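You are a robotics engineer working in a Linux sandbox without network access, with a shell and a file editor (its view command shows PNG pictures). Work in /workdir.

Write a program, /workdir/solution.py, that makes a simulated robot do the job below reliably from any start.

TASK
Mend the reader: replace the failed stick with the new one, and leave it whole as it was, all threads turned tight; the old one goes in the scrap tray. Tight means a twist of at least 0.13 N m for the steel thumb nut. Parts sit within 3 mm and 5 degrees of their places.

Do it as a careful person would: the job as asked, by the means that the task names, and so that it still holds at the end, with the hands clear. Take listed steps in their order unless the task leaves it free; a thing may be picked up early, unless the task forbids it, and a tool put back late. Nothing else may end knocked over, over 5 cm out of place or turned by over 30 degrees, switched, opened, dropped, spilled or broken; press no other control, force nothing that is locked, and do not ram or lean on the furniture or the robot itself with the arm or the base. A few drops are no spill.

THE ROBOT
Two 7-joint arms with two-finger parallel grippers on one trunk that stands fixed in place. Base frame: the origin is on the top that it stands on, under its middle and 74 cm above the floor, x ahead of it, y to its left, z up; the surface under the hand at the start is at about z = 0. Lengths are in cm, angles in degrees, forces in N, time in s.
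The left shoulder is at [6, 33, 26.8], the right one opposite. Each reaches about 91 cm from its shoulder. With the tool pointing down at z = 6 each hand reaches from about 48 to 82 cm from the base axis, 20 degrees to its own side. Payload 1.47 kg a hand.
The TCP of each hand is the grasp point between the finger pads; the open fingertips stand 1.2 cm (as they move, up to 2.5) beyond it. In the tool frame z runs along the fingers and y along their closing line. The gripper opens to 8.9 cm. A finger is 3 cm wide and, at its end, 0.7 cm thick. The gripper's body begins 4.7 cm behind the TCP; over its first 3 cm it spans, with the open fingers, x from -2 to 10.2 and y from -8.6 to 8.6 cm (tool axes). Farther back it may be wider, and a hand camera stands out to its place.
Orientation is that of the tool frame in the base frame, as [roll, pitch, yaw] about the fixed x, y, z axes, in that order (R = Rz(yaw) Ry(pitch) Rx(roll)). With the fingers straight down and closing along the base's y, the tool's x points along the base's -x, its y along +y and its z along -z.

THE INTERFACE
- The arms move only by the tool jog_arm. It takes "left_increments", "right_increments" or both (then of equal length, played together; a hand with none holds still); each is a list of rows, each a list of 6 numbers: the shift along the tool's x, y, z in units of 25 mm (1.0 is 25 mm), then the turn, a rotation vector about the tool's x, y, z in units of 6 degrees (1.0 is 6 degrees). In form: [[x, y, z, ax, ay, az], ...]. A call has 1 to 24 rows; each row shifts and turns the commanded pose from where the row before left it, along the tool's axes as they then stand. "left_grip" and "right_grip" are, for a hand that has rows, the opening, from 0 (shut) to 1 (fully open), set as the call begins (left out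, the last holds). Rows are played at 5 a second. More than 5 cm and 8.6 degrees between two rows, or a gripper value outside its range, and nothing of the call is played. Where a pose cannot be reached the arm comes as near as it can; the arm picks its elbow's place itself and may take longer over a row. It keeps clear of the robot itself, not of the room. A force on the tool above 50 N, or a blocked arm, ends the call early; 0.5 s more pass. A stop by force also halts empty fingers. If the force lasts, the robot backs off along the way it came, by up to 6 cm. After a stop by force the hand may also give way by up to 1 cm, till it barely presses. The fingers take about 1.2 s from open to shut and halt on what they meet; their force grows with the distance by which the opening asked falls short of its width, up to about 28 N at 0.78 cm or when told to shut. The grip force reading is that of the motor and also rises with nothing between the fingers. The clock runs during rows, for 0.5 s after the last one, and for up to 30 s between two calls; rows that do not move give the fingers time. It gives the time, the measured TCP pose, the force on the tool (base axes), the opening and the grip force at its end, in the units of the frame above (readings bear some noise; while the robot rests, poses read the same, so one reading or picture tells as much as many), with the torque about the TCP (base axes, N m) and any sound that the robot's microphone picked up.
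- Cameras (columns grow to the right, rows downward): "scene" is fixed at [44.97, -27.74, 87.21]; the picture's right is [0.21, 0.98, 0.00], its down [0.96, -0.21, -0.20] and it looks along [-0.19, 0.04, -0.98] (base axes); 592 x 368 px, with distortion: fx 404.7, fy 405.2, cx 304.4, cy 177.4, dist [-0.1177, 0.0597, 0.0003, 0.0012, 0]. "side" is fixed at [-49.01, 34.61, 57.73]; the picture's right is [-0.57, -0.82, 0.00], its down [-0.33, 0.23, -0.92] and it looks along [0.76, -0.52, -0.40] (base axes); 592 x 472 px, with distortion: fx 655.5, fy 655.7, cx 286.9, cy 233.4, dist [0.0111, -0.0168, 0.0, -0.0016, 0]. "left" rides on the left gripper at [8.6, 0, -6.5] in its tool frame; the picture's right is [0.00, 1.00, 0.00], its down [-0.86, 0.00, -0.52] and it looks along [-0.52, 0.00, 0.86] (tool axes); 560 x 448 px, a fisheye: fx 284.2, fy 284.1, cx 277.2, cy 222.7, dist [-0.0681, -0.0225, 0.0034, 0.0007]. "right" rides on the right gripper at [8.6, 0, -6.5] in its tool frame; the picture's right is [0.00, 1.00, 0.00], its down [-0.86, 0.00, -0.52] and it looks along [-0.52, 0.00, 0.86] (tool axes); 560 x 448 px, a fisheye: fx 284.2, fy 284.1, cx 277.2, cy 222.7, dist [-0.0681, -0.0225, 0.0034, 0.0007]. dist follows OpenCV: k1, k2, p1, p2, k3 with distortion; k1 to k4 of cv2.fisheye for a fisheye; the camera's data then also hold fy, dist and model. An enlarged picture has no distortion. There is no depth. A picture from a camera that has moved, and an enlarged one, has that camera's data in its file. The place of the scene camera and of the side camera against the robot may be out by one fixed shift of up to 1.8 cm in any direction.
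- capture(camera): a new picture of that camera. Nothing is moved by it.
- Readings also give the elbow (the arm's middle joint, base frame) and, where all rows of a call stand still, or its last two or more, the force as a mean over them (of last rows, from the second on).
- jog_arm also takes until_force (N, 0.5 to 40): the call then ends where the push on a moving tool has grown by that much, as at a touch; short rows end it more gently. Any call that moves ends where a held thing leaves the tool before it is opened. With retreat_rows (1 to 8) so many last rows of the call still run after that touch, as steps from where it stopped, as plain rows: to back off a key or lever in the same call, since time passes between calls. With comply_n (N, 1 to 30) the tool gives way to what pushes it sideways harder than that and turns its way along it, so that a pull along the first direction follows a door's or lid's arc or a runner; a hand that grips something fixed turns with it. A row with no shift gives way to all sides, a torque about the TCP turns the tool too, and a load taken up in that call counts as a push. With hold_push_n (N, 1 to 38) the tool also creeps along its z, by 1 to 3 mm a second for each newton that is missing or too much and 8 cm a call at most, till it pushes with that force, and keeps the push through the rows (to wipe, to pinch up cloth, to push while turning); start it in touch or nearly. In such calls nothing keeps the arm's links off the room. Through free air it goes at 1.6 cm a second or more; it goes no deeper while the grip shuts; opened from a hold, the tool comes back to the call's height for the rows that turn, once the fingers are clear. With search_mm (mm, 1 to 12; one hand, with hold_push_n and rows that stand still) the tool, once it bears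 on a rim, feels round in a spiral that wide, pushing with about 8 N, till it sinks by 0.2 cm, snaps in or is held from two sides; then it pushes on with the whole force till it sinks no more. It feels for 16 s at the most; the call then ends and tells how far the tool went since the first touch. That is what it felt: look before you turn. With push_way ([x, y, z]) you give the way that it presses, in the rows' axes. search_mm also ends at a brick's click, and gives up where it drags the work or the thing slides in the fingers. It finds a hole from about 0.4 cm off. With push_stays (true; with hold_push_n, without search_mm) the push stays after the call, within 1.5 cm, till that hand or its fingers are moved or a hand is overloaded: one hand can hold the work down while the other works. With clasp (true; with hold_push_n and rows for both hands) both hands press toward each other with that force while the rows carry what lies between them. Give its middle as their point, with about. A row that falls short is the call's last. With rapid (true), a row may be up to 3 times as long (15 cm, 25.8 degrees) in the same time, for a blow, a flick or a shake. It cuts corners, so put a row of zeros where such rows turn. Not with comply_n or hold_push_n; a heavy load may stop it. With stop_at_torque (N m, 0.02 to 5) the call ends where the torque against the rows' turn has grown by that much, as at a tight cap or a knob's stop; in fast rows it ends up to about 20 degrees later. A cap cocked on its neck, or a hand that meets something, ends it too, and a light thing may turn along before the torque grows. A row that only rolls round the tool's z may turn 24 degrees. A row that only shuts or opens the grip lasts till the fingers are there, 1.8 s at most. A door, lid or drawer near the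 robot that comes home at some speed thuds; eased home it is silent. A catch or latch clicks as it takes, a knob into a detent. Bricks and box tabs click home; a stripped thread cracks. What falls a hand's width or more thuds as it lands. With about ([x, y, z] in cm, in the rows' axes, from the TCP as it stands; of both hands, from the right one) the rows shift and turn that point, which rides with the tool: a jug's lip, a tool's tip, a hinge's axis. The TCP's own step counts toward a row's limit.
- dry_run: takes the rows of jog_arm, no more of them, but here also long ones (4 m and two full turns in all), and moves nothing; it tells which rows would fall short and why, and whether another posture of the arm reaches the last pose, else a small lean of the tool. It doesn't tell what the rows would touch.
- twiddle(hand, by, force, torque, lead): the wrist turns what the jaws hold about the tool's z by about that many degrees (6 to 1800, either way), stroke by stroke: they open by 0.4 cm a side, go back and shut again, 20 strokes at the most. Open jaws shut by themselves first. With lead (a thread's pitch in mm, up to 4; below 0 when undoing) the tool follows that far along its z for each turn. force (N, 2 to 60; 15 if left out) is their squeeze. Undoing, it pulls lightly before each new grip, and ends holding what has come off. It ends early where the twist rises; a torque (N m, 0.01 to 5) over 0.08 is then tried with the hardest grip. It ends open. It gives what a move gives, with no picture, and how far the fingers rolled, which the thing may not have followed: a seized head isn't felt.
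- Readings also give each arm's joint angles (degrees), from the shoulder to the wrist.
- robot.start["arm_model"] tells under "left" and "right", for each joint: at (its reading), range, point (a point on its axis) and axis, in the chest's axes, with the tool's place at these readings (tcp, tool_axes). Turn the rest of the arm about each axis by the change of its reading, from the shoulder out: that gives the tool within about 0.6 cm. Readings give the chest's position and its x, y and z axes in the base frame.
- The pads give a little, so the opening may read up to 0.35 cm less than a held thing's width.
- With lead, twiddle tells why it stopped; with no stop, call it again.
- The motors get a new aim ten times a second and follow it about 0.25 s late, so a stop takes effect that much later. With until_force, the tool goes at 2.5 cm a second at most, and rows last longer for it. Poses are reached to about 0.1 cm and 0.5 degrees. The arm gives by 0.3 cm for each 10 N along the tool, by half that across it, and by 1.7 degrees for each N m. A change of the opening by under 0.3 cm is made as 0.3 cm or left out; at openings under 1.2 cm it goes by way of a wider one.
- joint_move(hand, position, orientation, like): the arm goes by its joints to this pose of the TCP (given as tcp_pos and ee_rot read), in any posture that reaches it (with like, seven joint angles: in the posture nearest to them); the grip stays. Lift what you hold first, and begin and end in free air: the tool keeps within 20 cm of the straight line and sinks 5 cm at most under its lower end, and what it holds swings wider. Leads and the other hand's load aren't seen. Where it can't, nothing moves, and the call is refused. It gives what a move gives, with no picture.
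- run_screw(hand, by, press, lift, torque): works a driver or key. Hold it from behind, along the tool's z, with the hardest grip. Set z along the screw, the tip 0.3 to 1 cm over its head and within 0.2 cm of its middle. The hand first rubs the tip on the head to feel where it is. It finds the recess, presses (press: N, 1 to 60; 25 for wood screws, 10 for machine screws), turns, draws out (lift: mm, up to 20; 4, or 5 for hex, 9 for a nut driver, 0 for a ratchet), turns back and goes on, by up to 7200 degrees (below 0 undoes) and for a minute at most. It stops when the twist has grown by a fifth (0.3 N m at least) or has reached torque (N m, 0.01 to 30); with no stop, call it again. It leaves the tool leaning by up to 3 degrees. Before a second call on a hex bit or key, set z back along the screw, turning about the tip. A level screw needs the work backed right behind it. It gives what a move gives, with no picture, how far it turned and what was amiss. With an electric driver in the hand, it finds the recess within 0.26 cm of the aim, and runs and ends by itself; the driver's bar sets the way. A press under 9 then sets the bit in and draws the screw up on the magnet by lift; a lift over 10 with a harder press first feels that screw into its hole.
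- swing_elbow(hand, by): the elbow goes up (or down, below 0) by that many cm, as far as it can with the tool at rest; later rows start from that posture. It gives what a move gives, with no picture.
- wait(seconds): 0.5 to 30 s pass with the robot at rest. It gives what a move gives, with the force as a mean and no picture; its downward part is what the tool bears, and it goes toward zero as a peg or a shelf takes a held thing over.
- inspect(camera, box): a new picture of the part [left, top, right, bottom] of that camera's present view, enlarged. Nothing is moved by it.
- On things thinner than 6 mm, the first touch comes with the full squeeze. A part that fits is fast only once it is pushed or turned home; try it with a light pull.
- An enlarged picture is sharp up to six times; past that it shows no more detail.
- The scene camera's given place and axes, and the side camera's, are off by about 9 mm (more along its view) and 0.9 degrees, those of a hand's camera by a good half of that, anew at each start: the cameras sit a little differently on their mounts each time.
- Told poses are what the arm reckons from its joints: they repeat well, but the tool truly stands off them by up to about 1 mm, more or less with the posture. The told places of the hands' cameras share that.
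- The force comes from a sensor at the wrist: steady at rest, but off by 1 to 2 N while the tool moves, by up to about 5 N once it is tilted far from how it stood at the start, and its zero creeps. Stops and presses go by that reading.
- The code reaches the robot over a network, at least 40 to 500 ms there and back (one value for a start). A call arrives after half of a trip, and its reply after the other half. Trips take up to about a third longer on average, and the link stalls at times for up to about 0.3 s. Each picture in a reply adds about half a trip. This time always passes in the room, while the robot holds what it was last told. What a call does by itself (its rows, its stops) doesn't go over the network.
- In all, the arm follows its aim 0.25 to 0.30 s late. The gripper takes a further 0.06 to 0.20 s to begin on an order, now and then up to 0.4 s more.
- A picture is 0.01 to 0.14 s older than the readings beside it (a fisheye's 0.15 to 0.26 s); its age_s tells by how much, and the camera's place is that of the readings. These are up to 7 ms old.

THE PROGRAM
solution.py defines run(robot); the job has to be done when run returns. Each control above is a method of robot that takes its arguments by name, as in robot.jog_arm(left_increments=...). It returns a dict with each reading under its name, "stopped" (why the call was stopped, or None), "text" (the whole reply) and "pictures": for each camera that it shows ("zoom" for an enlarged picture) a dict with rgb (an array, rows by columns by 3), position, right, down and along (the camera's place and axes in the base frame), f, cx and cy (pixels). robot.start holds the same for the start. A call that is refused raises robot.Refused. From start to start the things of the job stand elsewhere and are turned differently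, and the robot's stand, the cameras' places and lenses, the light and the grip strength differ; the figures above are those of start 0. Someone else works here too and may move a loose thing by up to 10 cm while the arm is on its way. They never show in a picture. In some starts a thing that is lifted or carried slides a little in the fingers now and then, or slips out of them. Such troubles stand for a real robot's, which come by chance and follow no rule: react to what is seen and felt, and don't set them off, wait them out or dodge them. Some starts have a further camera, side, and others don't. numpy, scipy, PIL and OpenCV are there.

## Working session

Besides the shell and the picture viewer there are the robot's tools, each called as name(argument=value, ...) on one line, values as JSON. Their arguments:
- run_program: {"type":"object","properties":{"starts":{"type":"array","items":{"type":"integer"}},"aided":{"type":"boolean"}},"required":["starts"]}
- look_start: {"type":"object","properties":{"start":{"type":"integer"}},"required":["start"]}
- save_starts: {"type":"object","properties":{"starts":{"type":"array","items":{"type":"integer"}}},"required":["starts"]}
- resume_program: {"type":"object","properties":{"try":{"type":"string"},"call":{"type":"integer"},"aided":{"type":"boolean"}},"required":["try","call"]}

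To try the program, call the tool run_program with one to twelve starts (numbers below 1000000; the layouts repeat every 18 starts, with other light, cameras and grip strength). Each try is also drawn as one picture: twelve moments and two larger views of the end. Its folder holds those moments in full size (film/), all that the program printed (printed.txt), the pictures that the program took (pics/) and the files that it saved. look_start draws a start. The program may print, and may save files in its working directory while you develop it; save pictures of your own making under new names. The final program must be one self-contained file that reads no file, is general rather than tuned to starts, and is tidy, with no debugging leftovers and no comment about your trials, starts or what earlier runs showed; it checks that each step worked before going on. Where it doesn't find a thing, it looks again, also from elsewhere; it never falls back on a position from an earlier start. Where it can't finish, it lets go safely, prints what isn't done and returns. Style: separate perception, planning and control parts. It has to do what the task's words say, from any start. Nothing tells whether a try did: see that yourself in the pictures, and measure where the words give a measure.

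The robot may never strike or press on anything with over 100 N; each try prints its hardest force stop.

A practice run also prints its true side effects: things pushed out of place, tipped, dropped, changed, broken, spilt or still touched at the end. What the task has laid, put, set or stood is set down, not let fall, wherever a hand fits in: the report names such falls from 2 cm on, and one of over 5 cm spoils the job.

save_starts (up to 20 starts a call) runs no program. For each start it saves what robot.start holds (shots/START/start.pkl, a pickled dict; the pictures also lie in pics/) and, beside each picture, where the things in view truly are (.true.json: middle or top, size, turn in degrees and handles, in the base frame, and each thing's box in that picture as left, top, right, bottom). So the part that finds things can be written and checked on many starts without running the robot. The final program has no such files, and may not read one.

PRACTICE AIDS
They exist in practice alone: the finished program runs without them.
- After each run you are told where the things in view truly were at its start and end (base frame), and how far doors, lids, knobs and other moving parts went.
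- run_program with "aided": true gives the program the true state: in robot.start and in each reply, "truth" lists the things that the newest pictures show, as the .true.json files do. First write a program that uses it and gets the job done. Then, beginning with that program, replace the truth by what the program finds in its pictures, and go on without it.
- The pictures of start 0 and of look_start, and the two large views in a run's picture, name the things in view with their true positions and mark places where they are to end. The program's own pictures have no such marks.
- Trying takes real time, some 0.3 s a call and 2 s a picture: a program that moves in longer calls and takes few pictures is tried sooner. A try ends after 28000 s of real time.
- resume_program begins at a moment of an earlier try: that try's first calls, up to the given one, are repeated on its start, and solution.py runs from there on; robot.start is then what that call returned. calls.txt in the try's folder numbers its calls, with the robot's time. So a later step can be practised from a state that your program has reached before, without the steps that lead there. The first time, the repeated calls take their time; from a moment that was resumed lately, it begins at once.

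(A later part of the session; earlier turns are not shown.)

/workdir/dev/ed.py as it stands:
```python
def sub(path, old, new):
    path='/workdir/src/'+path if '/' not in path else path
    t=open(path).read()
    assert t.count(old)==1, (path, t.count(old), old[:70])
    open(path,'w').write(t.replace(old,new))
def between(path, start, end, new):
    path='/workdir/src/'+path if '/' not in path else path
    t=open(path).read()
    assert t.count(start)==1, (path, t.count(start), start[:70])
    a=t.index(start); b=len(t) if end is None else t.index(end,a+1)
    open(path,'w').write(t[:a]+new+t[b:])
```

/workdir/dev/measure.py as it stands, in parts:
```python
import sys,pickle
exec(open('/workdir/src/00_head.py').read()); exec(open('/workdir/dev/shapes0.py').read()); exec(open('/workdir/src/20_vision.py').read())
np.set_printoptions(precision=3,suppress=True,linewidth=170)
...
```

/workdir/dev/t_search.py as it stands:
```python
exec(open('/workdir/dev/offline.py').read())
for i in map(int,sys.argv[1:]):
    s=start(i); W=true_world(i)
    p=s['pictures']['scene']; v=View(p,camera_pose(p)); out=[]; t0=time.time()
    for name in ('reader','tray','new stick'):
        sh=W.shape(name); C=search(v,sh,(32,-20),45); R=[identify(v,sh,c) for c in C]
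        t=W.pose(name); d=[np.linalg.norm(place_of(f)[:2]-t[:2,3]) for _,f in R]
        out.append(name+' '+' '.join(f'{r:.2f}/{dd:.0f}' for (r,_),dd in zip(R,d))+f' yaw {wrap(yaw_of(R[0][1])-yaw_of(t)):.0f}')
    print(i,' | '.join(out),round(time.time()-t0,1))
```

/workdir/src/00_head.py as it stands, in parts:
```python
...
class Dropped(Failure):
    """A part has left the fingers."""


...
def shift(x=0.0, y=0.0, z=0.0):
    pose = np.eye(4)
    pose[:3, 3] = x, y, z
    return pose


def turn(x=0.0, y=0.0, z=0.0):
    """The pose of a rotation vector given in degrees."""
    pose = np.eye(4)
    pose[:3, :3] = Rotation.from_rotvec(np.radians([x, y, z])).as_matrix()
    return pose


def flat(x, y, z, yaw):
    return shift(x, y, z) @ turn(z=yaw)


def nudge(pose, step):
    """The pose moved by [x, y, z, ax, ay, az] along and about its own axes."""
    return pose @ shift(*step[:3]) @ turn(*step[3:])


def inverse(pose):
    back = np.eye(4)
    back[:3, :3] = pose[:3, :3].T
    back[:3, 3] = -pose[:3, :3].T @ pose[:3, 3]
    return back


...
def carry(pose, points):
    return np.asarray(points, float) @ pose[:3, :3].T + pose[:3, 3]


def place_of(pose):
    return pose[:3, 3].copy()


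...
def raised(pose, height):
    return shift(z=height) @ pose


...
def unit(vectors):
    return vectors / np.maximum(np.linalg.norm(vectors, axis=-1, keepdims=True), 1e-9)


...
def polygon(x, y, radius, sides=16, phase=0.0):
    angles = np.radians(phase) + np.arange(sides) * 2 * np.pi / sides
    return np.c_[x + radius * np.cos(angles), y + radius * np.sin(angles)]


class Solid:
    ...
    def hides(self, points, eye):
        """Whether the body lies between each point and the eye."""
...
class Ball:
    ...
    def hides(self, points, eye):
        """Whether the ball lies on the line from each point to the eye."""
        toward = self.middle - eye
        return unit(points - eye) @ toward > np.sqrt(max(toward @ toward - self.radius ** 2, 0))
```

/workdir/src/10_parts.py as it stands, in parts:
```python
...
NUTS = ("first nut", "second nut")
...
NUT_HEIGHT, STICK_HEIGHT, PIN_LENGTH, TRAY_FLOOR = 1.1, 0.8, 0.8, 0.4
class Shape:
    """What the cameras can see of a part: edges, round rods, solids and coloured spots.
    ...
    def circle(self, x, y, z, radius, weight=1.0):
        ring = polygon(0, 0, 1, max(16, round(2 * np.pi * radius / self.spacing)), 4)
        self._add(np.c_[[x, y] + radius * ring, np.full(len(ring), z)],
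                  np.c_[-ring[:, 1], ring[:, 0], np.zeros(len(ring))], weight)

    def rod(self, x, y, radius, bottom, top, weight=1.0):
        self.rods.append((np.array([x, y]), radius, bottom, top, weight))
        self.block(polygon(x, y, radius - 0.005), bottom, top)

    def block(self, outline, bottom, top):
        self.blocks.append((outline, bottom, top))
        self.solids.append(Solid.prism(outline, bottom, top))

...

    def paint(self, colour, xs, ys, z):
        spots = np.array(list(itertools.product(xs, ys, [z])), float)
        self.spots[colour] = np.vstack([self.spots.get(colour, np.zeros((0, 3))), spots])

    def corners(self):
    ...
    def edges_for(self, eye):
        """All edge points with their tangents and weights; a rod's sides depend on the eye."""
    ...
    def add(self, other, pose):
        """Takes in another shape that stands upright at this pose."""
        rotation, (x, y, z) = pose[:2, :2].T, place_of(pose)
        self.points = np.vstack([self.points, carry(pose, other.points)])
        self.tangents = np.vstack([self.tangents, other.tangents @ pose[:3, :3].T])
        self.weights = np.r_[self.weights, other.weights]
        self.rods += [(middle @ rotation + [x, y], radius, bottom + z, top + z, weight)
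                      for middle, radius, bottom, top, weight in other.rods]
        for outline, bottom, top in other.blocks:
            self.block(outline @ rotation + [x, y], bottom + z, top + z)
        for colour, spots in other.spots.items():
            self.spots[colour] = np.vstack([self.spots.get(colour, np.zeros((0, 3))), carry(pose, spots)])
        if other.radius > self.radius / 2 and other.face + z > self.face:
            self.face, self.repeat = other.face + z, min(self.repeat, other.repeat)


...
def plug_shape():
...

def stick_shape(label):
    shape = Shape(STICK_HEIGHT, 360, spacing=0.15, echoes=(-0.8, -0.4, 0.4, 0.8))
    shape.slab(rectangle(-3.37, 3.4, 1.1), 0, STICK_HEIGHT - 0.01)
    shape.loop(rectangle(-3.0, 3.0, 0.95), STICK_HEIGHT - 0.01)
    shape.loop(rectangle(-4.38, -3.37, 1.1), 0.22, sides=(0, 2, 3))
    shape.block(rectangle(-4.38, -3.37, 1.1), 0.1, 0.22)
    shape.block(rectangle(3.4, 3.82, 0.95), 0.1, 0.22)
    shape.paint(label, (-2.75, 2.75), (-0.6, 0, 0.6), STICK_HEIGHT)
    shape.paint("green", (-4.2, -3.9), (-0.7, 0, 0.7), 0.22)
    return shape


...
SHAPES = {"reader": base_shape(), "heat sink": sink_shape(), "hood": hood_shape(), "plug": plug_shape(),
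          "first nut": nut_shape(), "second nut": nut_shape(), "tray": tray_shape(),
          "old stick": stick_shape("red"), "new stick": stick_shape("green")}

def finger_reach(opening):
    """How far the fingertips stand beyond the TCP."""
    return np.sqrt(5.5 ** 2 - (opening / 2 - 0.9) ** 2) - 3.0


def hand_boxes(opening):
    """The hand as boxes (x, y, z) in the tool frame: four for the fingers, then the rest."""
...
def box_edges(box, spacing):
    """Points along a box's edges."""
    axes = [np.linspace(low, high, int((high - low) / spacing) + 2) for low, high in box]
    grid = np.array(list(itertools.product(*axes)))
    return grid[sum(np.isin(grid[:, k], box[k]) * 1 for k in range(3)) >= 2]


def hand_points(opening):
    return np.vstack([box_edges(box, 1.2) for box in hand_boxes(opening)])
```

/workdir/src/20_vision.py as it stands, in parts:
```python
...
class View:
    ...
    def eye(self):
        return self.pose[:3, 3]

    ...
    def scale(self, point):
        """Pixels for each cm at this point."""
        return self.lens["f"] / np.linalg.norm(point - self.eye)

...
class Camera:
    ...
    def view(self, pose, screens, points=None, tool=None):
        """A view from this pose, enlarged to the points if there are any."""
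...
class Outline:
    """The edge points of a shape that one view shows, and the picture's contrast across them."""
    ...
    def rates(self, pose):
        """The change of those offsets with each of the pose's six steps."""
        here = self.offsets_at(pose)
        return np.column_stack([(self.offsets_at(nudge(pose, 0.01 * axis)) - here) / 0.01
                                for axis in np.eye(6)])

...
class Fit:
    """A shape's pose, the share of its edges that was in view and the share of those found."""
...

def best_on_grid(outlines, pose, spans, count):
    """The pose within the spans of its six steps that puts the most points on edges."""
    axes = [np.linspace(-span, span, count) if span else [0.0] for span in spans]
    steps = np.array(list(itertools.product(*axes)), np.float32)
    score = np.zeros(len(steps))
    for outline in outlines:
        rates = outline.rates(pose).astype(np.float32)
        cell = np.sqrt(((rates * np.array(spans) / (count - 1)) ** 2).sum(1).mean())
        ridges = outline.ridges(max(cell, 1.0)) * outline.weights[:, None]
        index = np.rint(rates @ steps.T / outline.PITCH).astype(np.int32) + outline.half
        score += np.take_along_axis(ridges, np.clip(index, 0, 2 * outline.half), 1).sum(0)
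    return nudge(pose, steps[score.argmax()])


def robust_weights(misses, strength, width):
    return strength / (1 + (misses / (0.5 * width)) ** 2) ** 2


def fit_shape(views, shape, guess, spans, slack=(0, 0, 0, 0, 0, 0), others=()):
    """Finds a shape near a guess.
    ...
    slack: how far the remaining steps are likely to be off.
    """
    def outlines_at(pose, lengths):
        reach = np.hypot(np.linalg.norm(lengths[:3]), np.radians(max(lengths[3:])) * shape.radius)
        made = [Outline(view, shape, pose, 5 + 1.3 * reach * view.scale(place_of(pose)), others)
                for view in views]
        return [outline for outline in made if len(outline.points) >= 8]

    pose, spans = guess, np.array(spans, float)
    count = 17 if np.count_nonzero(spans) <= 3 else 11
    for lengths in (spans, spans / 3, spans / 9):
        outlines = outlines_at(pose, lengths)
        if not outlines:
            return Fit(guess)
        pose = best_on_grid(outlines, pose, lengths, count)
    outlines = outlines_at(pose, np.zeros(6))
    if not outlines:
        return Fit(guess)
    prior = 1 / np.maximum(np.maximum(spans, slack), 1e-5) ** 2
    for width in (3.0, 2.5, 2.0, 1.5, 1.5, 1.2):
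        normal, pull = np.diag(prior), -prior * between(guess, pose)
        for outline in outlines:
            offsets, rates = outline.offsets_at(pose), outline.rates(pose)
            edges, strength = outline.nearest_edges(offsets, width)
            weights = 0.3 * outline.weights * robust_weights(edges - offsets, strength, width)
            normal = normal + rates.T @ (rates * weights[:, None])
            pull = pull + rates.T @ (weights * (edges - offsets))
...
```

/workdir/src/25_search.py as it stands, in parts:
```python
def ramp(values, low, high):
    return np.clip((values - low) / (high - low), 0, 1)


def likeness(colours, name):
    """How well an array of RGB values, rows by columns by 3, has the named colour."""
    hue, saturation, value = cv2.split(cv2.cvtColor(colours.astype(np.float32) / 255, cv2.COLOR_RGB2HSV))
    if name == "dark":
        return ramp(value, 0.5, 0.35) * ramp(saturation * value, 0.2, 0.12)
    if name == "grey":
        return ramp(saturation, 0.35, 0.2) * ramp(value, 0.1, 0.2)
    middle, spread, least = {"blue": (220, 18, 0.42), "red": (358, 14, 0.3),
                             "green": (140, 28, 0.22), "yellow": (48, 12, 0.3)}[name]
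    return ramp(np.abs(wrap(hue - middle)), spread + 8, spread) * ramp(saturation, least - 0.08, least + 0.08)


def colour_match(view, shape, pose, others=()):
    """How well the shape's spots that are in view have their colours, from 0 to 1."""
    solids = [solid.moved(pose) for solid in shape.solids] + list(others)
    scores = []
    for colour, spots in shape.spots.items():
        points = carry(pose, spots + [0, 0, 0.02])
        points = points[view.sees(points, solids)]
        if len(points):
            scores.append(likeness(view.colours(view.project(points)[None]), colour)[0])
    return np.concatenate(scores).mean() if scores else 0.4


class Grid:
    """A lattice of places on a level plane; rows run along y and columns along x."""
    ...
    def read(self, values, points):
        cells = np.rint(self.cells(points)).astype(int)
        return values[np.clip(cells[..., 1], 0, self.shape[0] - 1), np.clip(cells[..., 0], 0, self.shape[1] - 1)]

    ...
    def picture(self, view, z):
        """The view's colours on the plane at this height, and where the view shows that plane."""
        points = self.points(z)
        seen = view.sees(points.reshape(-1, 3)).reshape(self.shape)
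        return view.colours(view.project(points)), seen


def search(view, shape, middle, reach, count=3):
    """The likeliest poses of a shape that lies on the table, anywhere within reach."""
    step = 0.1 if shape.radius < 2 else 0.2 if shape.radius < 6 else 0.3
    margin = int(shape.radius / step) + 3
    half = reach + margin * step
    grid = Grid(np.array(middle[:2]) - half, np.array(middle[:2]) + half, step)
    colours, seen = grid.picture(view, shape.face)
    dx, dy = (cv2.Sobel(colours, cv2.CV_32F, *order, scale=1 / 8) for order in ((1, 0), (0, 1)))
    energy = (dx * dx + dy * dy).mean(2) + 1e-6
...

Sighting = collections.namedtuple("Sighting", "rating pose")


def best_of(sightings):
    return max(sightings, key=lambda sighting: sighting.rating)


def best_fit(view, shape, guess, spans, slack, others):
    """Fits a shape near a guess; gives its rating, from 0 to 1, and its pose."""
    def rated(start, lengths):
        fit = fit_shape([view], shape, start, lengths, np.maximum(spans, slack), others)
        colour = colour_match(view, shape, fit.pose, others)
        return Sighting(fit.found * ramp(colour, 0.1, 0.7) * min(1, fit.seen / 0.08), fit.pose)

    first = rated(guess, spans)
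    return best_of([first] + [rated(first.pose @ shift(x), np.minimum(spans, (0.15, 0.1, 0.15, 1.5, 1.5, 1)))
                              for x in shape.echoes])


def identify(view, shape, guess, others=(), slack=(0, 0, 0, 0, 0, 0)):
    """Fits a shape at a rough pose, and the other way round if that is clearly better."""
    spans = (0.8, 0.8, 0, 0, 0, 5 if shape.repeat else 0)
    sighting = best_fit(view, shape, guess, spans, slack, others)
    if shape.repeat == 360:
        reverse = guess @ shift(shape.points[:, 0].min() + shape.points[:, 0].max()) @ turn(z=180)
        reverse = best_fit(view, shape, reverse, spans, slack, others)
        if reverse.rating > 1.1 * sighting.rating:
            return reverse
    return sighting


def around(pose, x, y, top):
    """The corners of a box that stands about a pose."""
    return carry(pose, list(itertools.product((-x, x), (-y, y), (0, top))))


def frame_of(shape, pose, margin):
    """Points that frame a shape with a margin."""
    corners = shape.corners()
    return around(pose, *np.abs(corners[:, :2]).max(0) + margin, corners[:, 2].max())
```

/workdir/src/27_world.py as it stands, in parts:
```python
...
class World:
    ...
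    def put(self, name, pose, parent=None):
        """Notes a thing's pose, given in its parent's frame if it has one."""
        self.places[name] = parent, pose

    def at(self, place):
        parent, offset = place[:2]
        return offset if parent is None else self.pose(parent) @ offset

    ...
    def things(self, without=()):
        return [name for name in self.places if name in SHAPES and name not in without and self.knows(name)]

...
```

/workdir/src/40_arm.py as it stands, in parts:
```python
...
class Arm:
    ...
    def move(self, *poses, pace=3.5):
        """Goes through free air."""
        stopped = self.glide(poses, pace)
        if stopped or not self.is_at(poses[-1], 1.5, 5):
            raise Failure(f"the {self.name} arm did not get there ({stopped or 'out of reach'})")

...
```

View /workdir/dev/m.png

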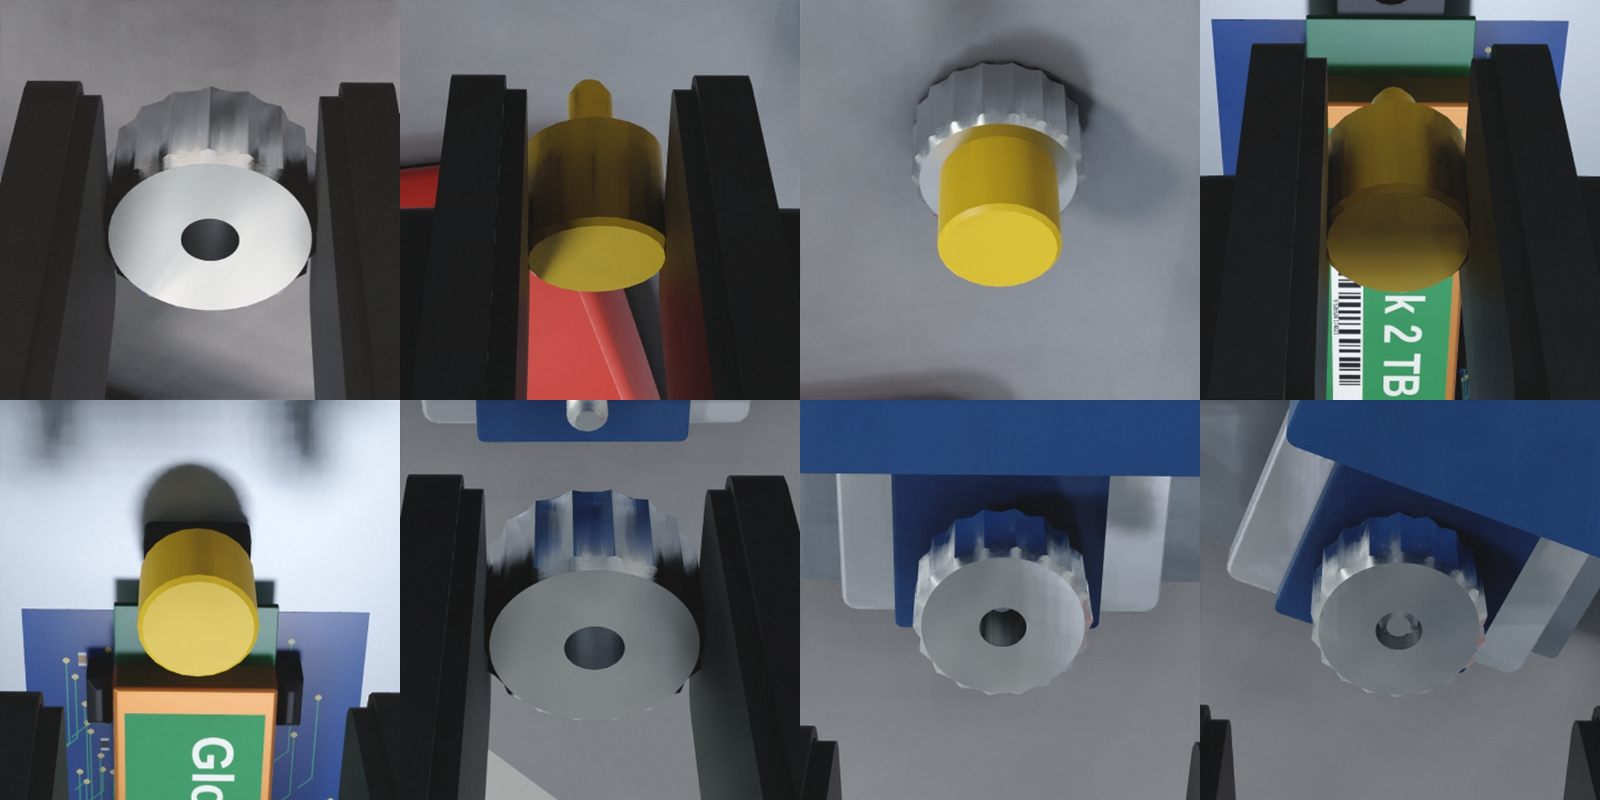

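```bash
cd /workdir && cp -r src src_v31 && python3 - <<'E'
exec(open('/workdir/dev/ed.py').read())
# ---- head
sub('00_head.py','''    """A part has left the fingers."""''','''    """A part has left the fingers, or the place where it was put."""''')
# ---- parts
sub('10_parts.py','''    def paint(self, colour, xs, ys, z):
        spots = np.array(list(itertools.product(xs, ys, [z])), float)
        self.spots[colour] = np.vstack([self.spots.get(colour, np.zeros((0, 3))), spots])
''','''    def add_spots(self, colour, spots):
        self.spots[colour] = np.vstack([self.spots.get(colour, np.zeros((0, 3))), spots])

    def paint(self, colour, xs, ys, z):
        self.add_spots(colour, list(itertools.product(xs, ys, [z])))

    def paint_round(self, colour, radius, z):
        self.add_spots(colour, np.c_[polygon(0, 0, radius + 0.02, 8), np.full(8, z)])
''')
sub('10_parts.py','''            self.spots[colour] = np.vstack([self.spots.get(colour, np.zeros((0, 3))), carry(pose, spots)])
''','''            self.add_spots(colour, carry(pose, spots))
''')
sub('10_parts.py','''    shape.paint("green", (-4.2, -3.9), (-0.7, 0, 0.7), 0.22)
''','''    shape.paint("copper", (-3.2, 3.2), (-0.6, 0, 0.6), STICK_HEIGHT)
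    shape.paint("green", (-4.2, -3.9), (-0.7, 0, 0.7), 0.22)
''')
sub('10_parts.py','''def stick_shape(label):''','''def fallen_nut_shape():
    shape = Shape(NUT_HEIGHT, 0, spacing=0.1)
    shape.rod(0, 0, 1.06, 0.08, NUT_HEIGHT - 0.08)
    shape.block(polygon(0, 0, 0.95), 0, NUT_HEIGHT)
    for z, paint in ((0, -0.04), (NUT_HEIGHT, NUT_HEIGHT)):
        shape.circle(0, 0, z, 1.02, 0.5)
        shape.circle(0, 0, z, 0.28)
        shape.paint("grey", (-0.5, 0.5), (-0.5, 0.5), paint)
    return shape


def fallen_plug_shape():
    shape = plug_shape()
    shape.rod(0, 0, 0.25, -PIN_LENGTH, 0)
    shape.circle(0, 0, -PIN_LENGTH, 0.2, 0.5)
    for radius, z in ((0.75, 0.3), (0.75, 0.9), (0.25, -0.5)):
        shape.paint_round("yellow", radius, z)
    return shape


def stick_shape(label):''')
sub('10_parts.py','''def finger_reach(opening):''','''def on_its_side(radius, height):
    """The two ways in which a round part lies with its y level and its underside toward x."""
    return [shift(z=radius) @ turn(y=-90) @ turn(z=spin) @ shift(z=-height / 2) for spin in (0, 180)]


UPRIGHT = np.eye(4)
LYING = {"plug": on_its_side(0.75, 1.25), **dict.fromkeys(NUTS, on_its_side(1.06, NUT_HEIGHT))}
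FALLEN_SHAPES = {**SHAPES, "plug": fallen_plug_shape(), **dict.fromkeys(NUTS, fallen_nut_shape())}


def rests_of(name):
    """The ways in which a part may come to rest after a fall."""
    return [UPRIGHT] + LYING.get(name, [])[:1] + [shift(z=1.25) @ turn(x=180)] * (name == "plug")


def finger_reach(opening):''')
sub('10_parts.py','''def hand_points(opening):''','''def finger_points(opening):
    return np.vstack([box_edges(box, 0.35) for box in hand_boxes(opening)[:4]])


def hand_points(opening):''')

# ---- vision
between('20_vision.py','def best_on_grid(','def robust_weights','''def outlines_near(views, shape, pose, reach, others=()):
    """The outlines in those views that show enough of the shape, for poses up to so many cm off."""
    outlines = [Outline(view, shape, pose, 5 + 1.3 * reach * view.scale(place_of(pose)), others) for view in views]
    return [outline for outline in outlines if len(outline.points) >= 8]


def edge_scores(outlines, pose, steps, coarseness):
    """How many points each step from the pose puts on edges, blurred by that share of the steps' spread."""
    scores = np.zeros(len(steps))
    for outline in outlines:
        offsets = outline.rates(pose).astype(np.float32) @ steps.T.astype(np.float32)
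        ridges = outline.ridges(max(coarseness * offsets.std(), 1.0)) * outline.weights[:, None]
        index = np.rint(offsets / outline.PITCH).astype(np.int32) + outline.half
        scores += np.take_along_axis(ridges, np.clip(index, 0, 2 * outline.half), 1).sum(0)
    return scores


def best_on_grid(outlines, pose, spans):
    """The pose within the spans of its six steps that puts the most points on edges."""
    count = 17 if np.count_nonzero(spans) <= 3 else 11
    steps = np.array(list(itertools.product(*[np.linspace(-span, span, count) if span else [0.0] for span in spans])))
    return nudge(pose, steps[edge_scores(outlines, pose, steps, 1.6 / (count - 1)).argmax()])


''')
between('20_vision.py','    def outlines_at(pose, lengths):','    prior = 1 /','''    pose, spans = guess, np.array(spans, float)
    for lengths in (spans, spans / 3, spans / 9):
        reach = np.hypot(np.linalg.norm(lengths[:3]), np.radians(max(lengths[3:])) * shape.radius)
        pose = best_on_grid(outlines_near(views, shape, pose, reach, others), pose, lengths)
    outlines = outlines_near(views, shape, pose, 0, others)
    if not outlines:
        return Fit(guess)
''')
sub('20_vision.py','''    middle, spread, least = {"blue": (220, 18, 0.42), "red": (358, 14, 0.3),
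''','''    middle, spread, least = {"blue": (220, 18, 0.42), "red": (358, 14, 0.3), "copper": (24, 12, 0.26),
''')
sub('20_vision.py','''    """How well the shape's spots that are in view have their colours, from 0 to 1."""''',
'''    """How well the shape's spots that are in view have their colours, from 0 to 1; no colour may be missing."""''')
sub('20_vision.py','''    return np.concatenate(scores).mean() if scores else 0.4''',
'''    worst = min((each.mean() for each in scores if len(each) >= 5), default=1)
    return min(np.concatenate(scores).mean(), 0.35 + worst) if scores else 0.4''')

# ---- search
between('25_search.py','def search(view','def best_fit(','''Sighting = collections.namedtuple("Sighting", "rating pose")


def best_of(sightings):
    return max(sightings, key=lambda sighting: sighting.rating)


def imprint(view, shape, pose, face):
    """A shape as the view casts it on the plane at height face: its edges (place, angle) and spots (colour, place)."""
    def cast(points):
        return (view.eye + (points - view.eye) * (face - view.eye[2]) / (points[:, 2:] - view.eye[2]))[:, :2]

    def shown(points):
        hidden = [solid.hides(points, carry(inverse(pose), view.eye)) for solid in shape.solids]
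        return (np.abs(carry(pose, points)[:, 2] - face) < 0.7) & ~np.any(hidden, 0)

    points, tangents, _ = shape.edges_for(carry(inverse(pose), view.eye))
    chosen = np.flatnonzero(shown(points))
    chosen = chosen[np.linspace(0, len(chosen) - 1, min(len(chosen), 70)).astype(int)]
    places = cast(carry(pose, points[chosen]))
    along = cast(carry(pose, points[chosen] + 0.01 * tangents[chosen])) - places
    spots = [(colour, place) for colour, spots in shape.spots.items()
             for place in cast(carry(pose, spots[shown(spots + [0, 0, 0.02])]))]
    return list(zip(places, np.arctan2(along[:, 0], -along[:, 1]))), spots


def search(view, shape, middle, reach, rest=UPRIGHT):
    """The three likeliest sightings of a shape within reach, which rests like this but for its place and yaw."""
    step = 0.1 if shape.radius < 2 else 0.2 if shape.radius < 6 else 0.3
    margin, middle = int((shape.radius + 2) / step), np.array(middle[:2])
    grid = Grid(middle - reach - margin * step, middle + reach + margin * step, step)
    face = carry(rest, [(0, 0, 0), (0, 0, shape.face)])[:, 2].max()
    colours, seen = grid.picture(view, face)
    dx, dy = (cv2.Sobel(colours, cv2.CV_32F, *order, scale=1 / 8) for order in ((1, 0), (0, 1)))
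    energy = (dx * dx + dy * dy).mean(2) + 1e-6
    gain = seen / energy * np.sqrt(energy) / (np.sqrt(energy) + 4)
    doubled = [cv2.GaussianBlur((gain * part.mean(2)).astype(np.float32), (0, 0), 0.8)
               for part in (dx * dx - dy * dy, 2 * dx * dy)]
    tints = {name: (likeness(colours, name) * seen).astype(np.float32) for name in shape.spots}
    rows, columns = grid.shape[0] - 2 * margin, grid.shape[1] - 2 * margin

    def window(values, place):
        column, row = np.clip(np.rint((place - middle) / step).astype(int), -margin, margin) + margin
        return values[row:row + rows, column:column + columns]

    best, best_yaw = np.full((rows, columns), -9.0), np.zeros((rows, columns))
    repeat = max(shape.repeat, 1) if abs(rest[2, 2]) > 0.5 else 360
    for yaw in np.arange(0, repeat, 4 if shape.radius > 6 else 8 if shape.radius > 2 else 15):
        edges, spots = imprint(view, shape, flat(*middle, 0, yaw) @ rest, face)
        score = np.zeros((rows, columns), np.float32)
        for place, angle in edges:
            score += window(doubled[0], place) * np.float32(np.cos(2 * angle) / len(edges))
            score += window(doubled[1], place) * np.float32(np.sin(2 * angle) / len(edges))
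        for name, place in spots:
            score += window(tints[name], place) * np.float32(0.6 / len(spots))
        best_yaw[score > best] = yaw
        best = np.maximum(best, score)
    sightings = []
    for _ in range(3):
        row, column = np.unravel_index(best.argmax(), best.shape)
        pose = flat(grid.xs[column + margin], grid.ys[row + margin], 0, best_yaw[row, column])
        sightings.append(Sighting(best[row, column], pose @ rest))
        cv2.circle(best, (int(column), int(row)), int(2 / step), -9.0, -1)
    return sightings


def search_fallen(view, name, middle, reach, height_at):
    """The likeliest poses of a part that lies anyhow, on the table or on other things."""
    shape, poses = FALLEN_SHAPES[name], []
    for rest in rests_of(name):
        sightings = [sighting for level in (0, 1.2, 2.2, 3.2, 5)
                     for sighting in search(view, shape, middle, reach, raised(rest, level))
                     if level < height_at(place_of(sighting.pose)) + 0.7]
        rays = []
        for rating, pose in sorted(sightings, key=lambda sighting: -sighting.rating):
            ray = unit(carry(pose, (0, 0, shape.face)) - view.eye)
            if rating > 0.3 and len(rays) < 4 and all(np.linalg.norm(ray - other) > 0.04 for other in rays):
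                rays.append(ray)
                poses.append(pose)
    return poses


''')
between('25_search.py','def around(pose',None,'''def fit_fallen(views, shape, guess, others, random):
    """Fits a shape in all six steps, by drawing poses about the best so far; rates it by the worst view."""
    fits = []
    for _ in range(3):
        pose, ray = guess, np.r_[unit(place_of(guess) - views[0].eye) @ guess[:3, :3], 0, 0, 0]
        spread = np.diag(np.square([0.25 + 0.06 * shape.radius, 0.3, 0.3, 10, 10, 6])) + np.outer(ray, ray)
        for _ in range(10):
            steps = random.multivariate_normal(np.zeros(6), spread, 4000)
            reach = 2 * np.hypot(steps[:, :3].std(0).max(), np.radians(steps[:, 3:].std(0).max()) * shape.radius)
            scores = edge_scores(outlines_near(views, shape, pose, reach), pose, steps, 0.25)
            elite = steps[np.argsort(-scores)[:60]]
            pose, spread = nudge(pose, elite.mean(0)), 1.3 * np.cov(elite.T)
        pose = fit_shape(views, shape, pose, np.zeros(6), (0.2, 0.2, 0.2, 3, 3, 3)).pose
        slack = (0.05, 0.05, 0.05, 0.5, 0.5, 0.5)
        fits.append(Sighting(min(rated(view, shape, pose, np.zeros(6), slack, others).rating for view in views), pose))
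    return best_of(fits)


def around(pose, x, y, top):
    """The corners of a box that stands about a pose."""
    return carry(pose, list(itertools.product((-x, x), (-y, y), (0, top))))


def frame_of(shape, pose, margin):
    """Points that frame a shape with a margin."""
    corners = carry(pose, shape.corners())
    return np.vstack([corners + [x, y, 0] for x, y in polygon(0, 0, margin, 8)])
''')
between('25_search.py','def best_fit(','def identify','''def rated(view, shape, guess, spans, slack, others):
    """Fits a shape near a guess; gives its rating, from 0 to 1, and its pose."""
    fit = fit_shape([view], shape, guess, spans, slack, others)
    colour = colour_match(view, shape, fit.pose, others)
    return Sighting(fit.found * ramp(colour, 0.1, 0.7) * min(1, fit.seen / 0.08), fit.pose)


def best_fit(view, shape, guess, spans, slack, others):
    """The same, tried also where the shape's echoes may have led the fit astray."""
    slack, fine = np.maximum(spans, slack), np.minimum(spans, (0.15, 0.1, 0.15, 1.5, 1.5, 1))
    first = rated(view, shape, guess, spans, slack, others)
    return best_of([first] + [rated(view, shape, first.pose @ shift(x), fine, slack, others) for x in shape.echoes])


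''')
sub('27_world.py','''    def at(self, place):''','''    def move(self, name, pose):
        """Notes a thing's pose in the base frame; it keeps its parent."""
        parent = self.parent(name)
        self.put(name, pose if parent is None else inverse(self.pose(parent)) @ pose, parent)

    def at(self, place):''')
E
sed -i 's/C=search(v,sh,(32,-20),45)/C=[s.pose for s in search(v,sh,(32,-20),45)]/' dev/t_search.py; ls shots | tr '\n' ' '; timeout 550 python3 dev/t_search.py $(seq 0 17)
```

```text
0 1 10 11 12 13 14 15 16 17 2 3 4 5 6 7 8 9 Traceback (most recent call last):
  File "<stdin>", line 101, in <module>
  File "<string>", line 4, in sub
AssertionError: ('/workdir/src/20_vision.py', 0, '    middle, spread, least = {"blue": (220, 18, 0.42), "red": (358, 14,')
Traceback (most recent call last):
  File "/workdir/dev/t_search.py", line 6, in <module>
    sh=W.shape(name); C=[s.pose for s in search(v,sh,(32,-20),45)]; R=[identify(v,sh,c) for c in C]
                                         ~~~~~~^^^^^^^^^^^^^^^^^^
  File "/workdir/src/25_search.py", line 83, in search
    tints = {name: (likeness(colours, name) * seen).astype(np.float32) for name in shape.spots}
                    ~~~~~~~~^^^^^^^^^^^^^^^
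  File "/workdir/src/25_search.py", line 12, in likeness
    middle, spread, least = {"blue": (220, 18, 0.42), "red": (358, 14, 0.3),
                            ~~~~~~~~~~~~~~~~~~~~~~~~~~~~~~~~~~~~~~~~~~~~~~~~
KeyError: 'copper'
```

```bash
cd /workdir && ls -t /tmp/bash_jobs.$UID/ | head -3; ls /tmp/bash_jobs.$UID/$(ls -t /tmp/bash_jobs.$UID/ | sed -n 2p); head -30 src/25_search.py
```

```text
9ff6a8cff259
9ff6a8cff259
def ramp(values, low, high):
    return np.clip((values - low) / (high - low), 0, 1)


def likeness(colours, name):
    """How well an array of RGB values, rows by columns by 3, has the named colour."""
    hue, saturation, value = cv2.split(cv2.cvtColor(colours.astype(np.float32) / 255, cv2.COLOR_RGB2HSV))
    if name == "dark":
        return ramp(value, 0.5, 0.35) * ramp(saturation * value, 0.2, 0.12)
    if name == "grey":
        return ramp(saturation, 0.35, 0.2) * ramp(value, 0.1, 0.2)
    middle, spread, least = {"blue": (220, 18, 0.42), "red": (358, 14, 0.3),
                             "green": (140, 28, 0.22), "yellow": (48, 12, 0.3)}[name]
    return ramp(np.abs(wrap(hue - middle)), spread + 8, spread) * ramp(saturation, least - 0.08, least + 0.08)


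def colour_match(view, shape, pose, others=()):
    """How well the shape's spots that are in view have their colours, from 0 to 1."""
    solids = [solid.moved(pose) for solid in shape.solids] + list(others)
    scores = []
    for colour, spots in shape.spots.items():
        points = carry(pose, spots + [0, 0, 0.02])
        points = points[view.sees(points, solids)]
        if len(points):
            scores.append(likeness(view.colours(view.project(points)[None]), colour)[0])
    return np.concatenate(scores).mean() if scores else 0.4


class Grid:
    """A lattice of places on a level plane; rows run along y and columns along x."""
```

```bash
cd /workdir && cat > /tmp/e2.py <<'E'
exec(open('/workdir/dev/ed.py').read())
between('20_vision.py','    pose, spans = guess, np.array(spans, float)','    prior = 1 /','''    pose, spans = guess, np.array(spans, float)
    for lengths in (spans, spans / 3, spans / 9, 0 * spans):
        reach = np.hypot(np.linalg.norm(lengths[:3]), np.radians(max(lengths[3:])) * shape.radius)
        outlines = outlines_near(views, shape, pose, reach, others)
        if not outlines:
            return Fit(guess)
        if lengths.any():
            pose = best_on_grid(outlines, pose, lengths)
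''')
sub('25_search.py','''    middle, spread, least = {"blue": (220, 18, 0.42), "red": (358, 14, 0.3),
''','''    middle, spread, least = {"blue": (220, 18, 0.42), "red": (358, 14, 0.3), "copper": (24, 12, 0.26),
''')
sub('25_search.py','''    """How well the shape's spots that are in view have their colours, from 0 to 1."""''',
'''    """How well the shape's spots that are in view have their colours, from 0 to 1; no colour may be missing."""''')
sub('25_search.py','''    return np.concatenate(scores).mean() if scores else 0.4''',
'''    worst = min((each.mean() for each in scores if len(each) >= 5), default=1)
    return min(np.concatenate(scores).mean(), 0.35 + worst) if scores else 0.4''')

between('25_search.py','def search(view','def best_fit(','''Sighting = collections.namedtuple("Sighting", "rating pose")


def best_of(sightings):
    return max(sightings, key=lambda sighting: sighting.rating)


def imprint(view, shape, pose, face):
    """A shape as the view casts it on the plane at height face: its edges (place, angle) and spots (colour, place)."""
    def cast(points):
        return (view.eye + (points - view.eye) * (face - view.eye[2]) / (points[:, 2:] - view.eye[2]))[:, :2]

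    def shown(points):
        hidden = [solid.hides(points, carry(inverse(pose), view.eye)) for solid in shape.solids]
        return (np.abs(carry(pose, points)[:, 2] - face) < 0.7) & ~np.any(hidden, 0)

    points, tangents, _ = shape.edges_for(carry(inverse(pose), view.eye))
    chosen = np.flatnonzero(shown(points))
    chosen = chosen[np.linspace(0, len(chosen) - 1, min(len(chosen), 70)).astype(int)]
    places = cast(carry(pose, points[chosen]))
    along = cast(carry(pose, points[chosen] + 0.01 * tangents[chosen])) - places
    spots = [(colour, place) for colour, spots in shape.spots.items()
             for place in cast(carry(pose, spots[shown(spots + [0, 0, 0.02])]))]
    return list(zip(places, np.arctan2(along[:, 0], -along[:, 1]))), spots


def search(view, shape, middle, reach, rest=UPRIGHT):
    """The three likeliest sightings of a shape within reach, which rests like this but for its place and yaw."""
    step = 0.1 if shape.radius < 2 else 0.2 if shape.radius < 6 else 0.3
    margin, middle = int((shape.radius + 2) / step), np.array(middle[:2])
    grid = Grid(middle - reach - margin * step, middle + reach + margin * step, step)
    face = carry(rest, [(0, 0, 0), (0, 0, shape.face)])[:, 2].max()
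    colours, seen = grid.picture(view, face)
    dx, dy = (cv2.Sobel(colours, cv2.CV_32F, *order, scale=1 / 8) for order in ((1, 0), (0, 1)))
    energy = (dx * dx + dy * dy).mean(2) + 1e-6
    gain = seen / energy * np.sqrt(energy) / (np.sqrt(energy) + 4)
    doubled = [cv2.GaussianBlur((gain * part.mean(2)).astype(np.float32), (0, 0), 0.8)
               for part in (dx * dx - dy * dy, 2 * dx * dy)]
    tints = {name: (likeness(colours, name) * seen).astype(np.float32) for name in shape.spots}
    rows, columns = grid.shape[0] - 2 * margin, grid.shape[1] - 2 * margin

    def window(values, place):
        column, row = np.clip(np.rint((place - middle) / step).astype(int), -margin, margin) + margin
        return values[row:row + rows, column:column + columns]

    best, best_yaw = np.full((rows, columns), -9.0), np.zeros((rows, columns))
    repeat = max(shape.repeat, 1) if abs(rest[2, 2]) > 0.5 else 360
    for yaw in np.arange(0, repeat, 4 if shape.radius > 6 else 8 if shape.radius > 2 else 15):
        edges, spots = imprint(view, shape, flat(*middle, 0, yaw) @ rest, face)
        score = np.zeros((rows, columns), np.float32)
        for place, angle in edges:
            score += window(doubled[0], place) * np.float32(np.cos(2 * angle) / len(edges))
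            score += window(doubled[1], place) * np.float32(np.sin(2 * angle) / len(edges))
        for name, place in spots:
            score += window(tints[name], place) * np.float32(0.6 / len(spots))
        best_yaw[score > best] = yaw
        best = np.maximum(best, score)
    sightings = []
    for _ in range(3):
        row, column = np.unravel_index(best.argmax(), best.shape)
        pose = flat(grid.xs[column + margin], grid.ys[row + margin], 0, best_yaw[row, column])
        sightings.append(Sighting(best[row, column], pose @ rest))
        cv2.circle(best, (int(column), int(row)), int(2 / step), -9.0, -1)
    return sightings


def search_fallen(view, name, middle, reach, height_at):
    """The likeliest poses of a part that lies anyhow, on the table or on other things."""
    shape, poses = FALLEN_SHAPES[name], []
    for rest in rests_of(name):
        sightings = [sighting for level in (0, 1.2, 2.2, 3.2, 5)
                     for sighting in search(view, shape, middle, reach, raised(rest, level))
                     if level < height_at(place_of(sighting.pose)) + 0.7]
        rays = []
        for rating, pose in sorted(sightings, key=lambda sighting: -sighting.rating):
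            ray = unit(carry(pose, (0, 0, shape.face)) - view.eye)
            if rating > 0.3 and len(rays) < 4 and all(np.linalg.norm(ray - other) > 0.04 for other in rays):
                rays.append(ray)
                poses.append(pose)
    return poses


''')
between('25_search.py','def around(pose',None,'''def fit_fallen(views, shape, guess, others, random):
    """Fits a shape in all six steps, by drawing poses about the best so far; rates it by the worst view."""
    fits = []
    for _ in range(3):
        pose, ray = guess, np.r_[unit(place_of(guess) - views[0].eye) @ guess[:3, :3], 0, 0, 0]
        spread = np.diag(np.square([0.25 + 0.06 * shape.radius, 0.3, 0.3, 10, 10, 6])) + np.outer(ray, ray)
        for _ in range(10):
            steps = random.multivariate_normal(np.zeros(6), spread, 4000)
            reach = 2 * np.hypot(steps[:, :3].std(0).max(), np.radians(steps[:, 3:].std(0).max()) * shape.radius)
            scores = edge_scores(outlines_near(views, shape, pose, reach), pose, steps, 0.25)
            elite = steps[np.argsort(-scores)[:60]]
            pose, spread = nudge(pose, elite.mean(0)), 1.3 * np.cov(elite.T)
        pose = fit_shape(views, shape, pose, np.zeros(6), (0.2, 0.2, 0.2, 3, 3, 3)).pose
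        slack = (0.05, 0.05, 0.05, 0.5, 0.5, 0.5)
        fits.append(Sighting(min(rated(view, shape, pose, np.zeros(6), slack, others).rating for view in views), pose))
    return best_of(fits)


def around(pose, x, y, top):
    """The corners of a box that stands about a pose."""
    return carry(pose, list(itertools.product((-x, x), (-y, y), (0, top))))


def frame_of(shape, pose, margin):
    """Points that frame a shape with a margin."""
    corners = carry(pose, shape.corners())
    return np.vstack([corners + [x, y, 0] for x, y in polygon(0, 0, margin, 8)])
''')
between('25_search.py','def best_fit(','def identify','''def rated(view, shape, guess, spans, slack, others):
    """Fits a shape near a guess; gives its rating, from 0 to 1, and its pose."""
    fit = fit_shape([view], shape, guess, spans, slack, others)
    colour = colour_match(view, shape, fit.pose, others)
    return Sighting(fit.found * ramp(colour, 0.1, 0.7) * min(1, fit.seen / 0.08), fit.pose)


def best_fit(view, shape, guess, spans, slack, others):
    """The same, tried also where the shape's echoes may have led the fit astray."""
    slack, fine = np.maximum(spans, slack), np.minimum(spans, (0.15, 0.1, 0.15, 1.5, 1.5, 1))
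    first = rated(view, shape, guess, spans, slack, others)
    return best_of([first] + [rated(view, shape, first.pose @ shift(x), fine, slack, others) for x in shape.echoes])


''')
sub('27_world.py','''    def at(self, place):''','''    def move(self, name, pose):
        """Notes a thing's pose in the base frame; it keeps its parent."""
        parent = self.parent(name)
        self.put(name, pose if parent is None else inverse(self.pose(parent)) @ pose, parent)

    def at(self, place):''')
E
python3 /tmp/e2.py && timeout 550 python3 dev/t_search.py $(seq 0 17)
```

```text
0 reader 0.93/2 0.45/4 0.21/31 yaw -180 | tray 0.96/2 0.85/2 0.78/0 yaw 0 | new stick 0.24/2 0.00/39 0.00/38 yaw 4 4.2
1 reader 0.86/3 0.64/3 0.17/5 yaw -179 | tray 0.97/3 0.66/2 0.67/4 yaw -179 | new stick 0.45/3 0.00/48 0.00/45 yaw 1 3.9
2 reader 0.73/2 0.63/2 0.23/25 yaw 180 | tray 0.98/2 0.94/2 0.53/3 yaw -180 | new stick 0.35/2 0.36/2 0.00/42 yaw 3 3.7
3 reader 0.85/1 0.55/2 0.61/2 yaw -180 | tray 0.99/1 0.86/1 0.69/1 yaw 180 | new stick 0.41/2 0.00/63 0.00/40 yaw -178 3.7
4 reader 0.90/1 0.23/8 0.41/7 yaw 180 | tray 0.99/1 0.98/2 0.69/2 yaw -1 | new stick 0.26/1 0.00/52 0.00/52 yaw 3 3.7
5 reader 0.80/1 0.64/1 0.36/3 yaw -180 | tray 0.96/1 0.86/1 0.50/2 yaw -180 | new stick 0.38/1 0.00/49 0.00/73 yaw 1 3.7
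6 reader 0.85/0 0.17/56 0.60/2 yaw -179 | tray 0.95/0 0.99/1 0.47/1 yaw -180 | new stick 0.38/0 0.36/1 0.00/50 yaw 2 3.8
7 reader 0.85/2 0.52/4 0.43/10 yaw -179 | tray 0.95/2 0.86/2 0.88/3 yaw 1 | new stick 0.65/2 0.10/43 0.63/2 yaw 1 4.1
8 reader 0.85/1 0.15/36 0.51/2 yaw -179 | tray 0.87/1 0.79/2 0.63/1 yaw -180 | new stick 0.36/1 0.30/1 0.34/1 yaw 1 3.8
9 reader 0.86/0 0.33/2 0.61/1 yaw 180 | tray 0.04/6 0.07/4 0.00/21 yaw -105 | new stick 0.51/0 0.00/56 0.00/48 yaw 0 3.9
10 reader 0.76/2 0.56/1 0.67/2 yaw 179 | tray 0.79/2 0.79/1 0.90/3 yaw 179 | new stick 0.22/2 0.00/26 0.00/47 yaw -1 4.2
11 reader 0.81/1 0.60/1 0.69/2 yaw 177 | tray 0.92/2 0.87/3 0.77/1 yaw 2 | new stick 0.36/0 0.00/69 0.00/51 yaw -178 3.8
12 reader 0.89/3 0.55/1 0.61/4 yaw 180 | tray 0.74/3 0.72/4 0.42/2 yaw 180 | new stick 0.60/3 0.43/3 0.00/67 yaw 2 3.6
13 reader 0.94/1 0.53/1 0.17/32 yaw 180 | tray 0.99/1 0.65/1 0.89/2 yaw 1 | new stick 0.40/1 0.00/40 0.00/52 yaw 1 3.7
14 reader 0.89/3 0.47/2 0.72/2 yaw 179 | tray 0.73/2 0.79/3 0.83/2 yaw -180 | new stick 0.34/2 0.00/60 0.00/50 yaw -0 3.7
15 reader 0.93/1 0.19/56 0.31/60 yaw -180 | tray 0.99/2 0.68/1 0.89/2 yaw -1 | new stick 0.41/2 0.00/14 0.00/16 yaw 0 3.6
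16 reader 0.92/1 0.54/3 0.55/1 yaw 179 | tray 0.96/1 0.96/1 0.76/2 yaw 178 | new stick 0.00/36 0.00/37 0.00/47 yaw 148 4.2
17 reader 0.84/0 0.34/7 0.48/2 yaw 179 | tray 0.65/1 0.73/2 0.37/2 yaw -1 | new stick 0.54/0 0.00/40 0.19/2 yaw -0 4.0
```

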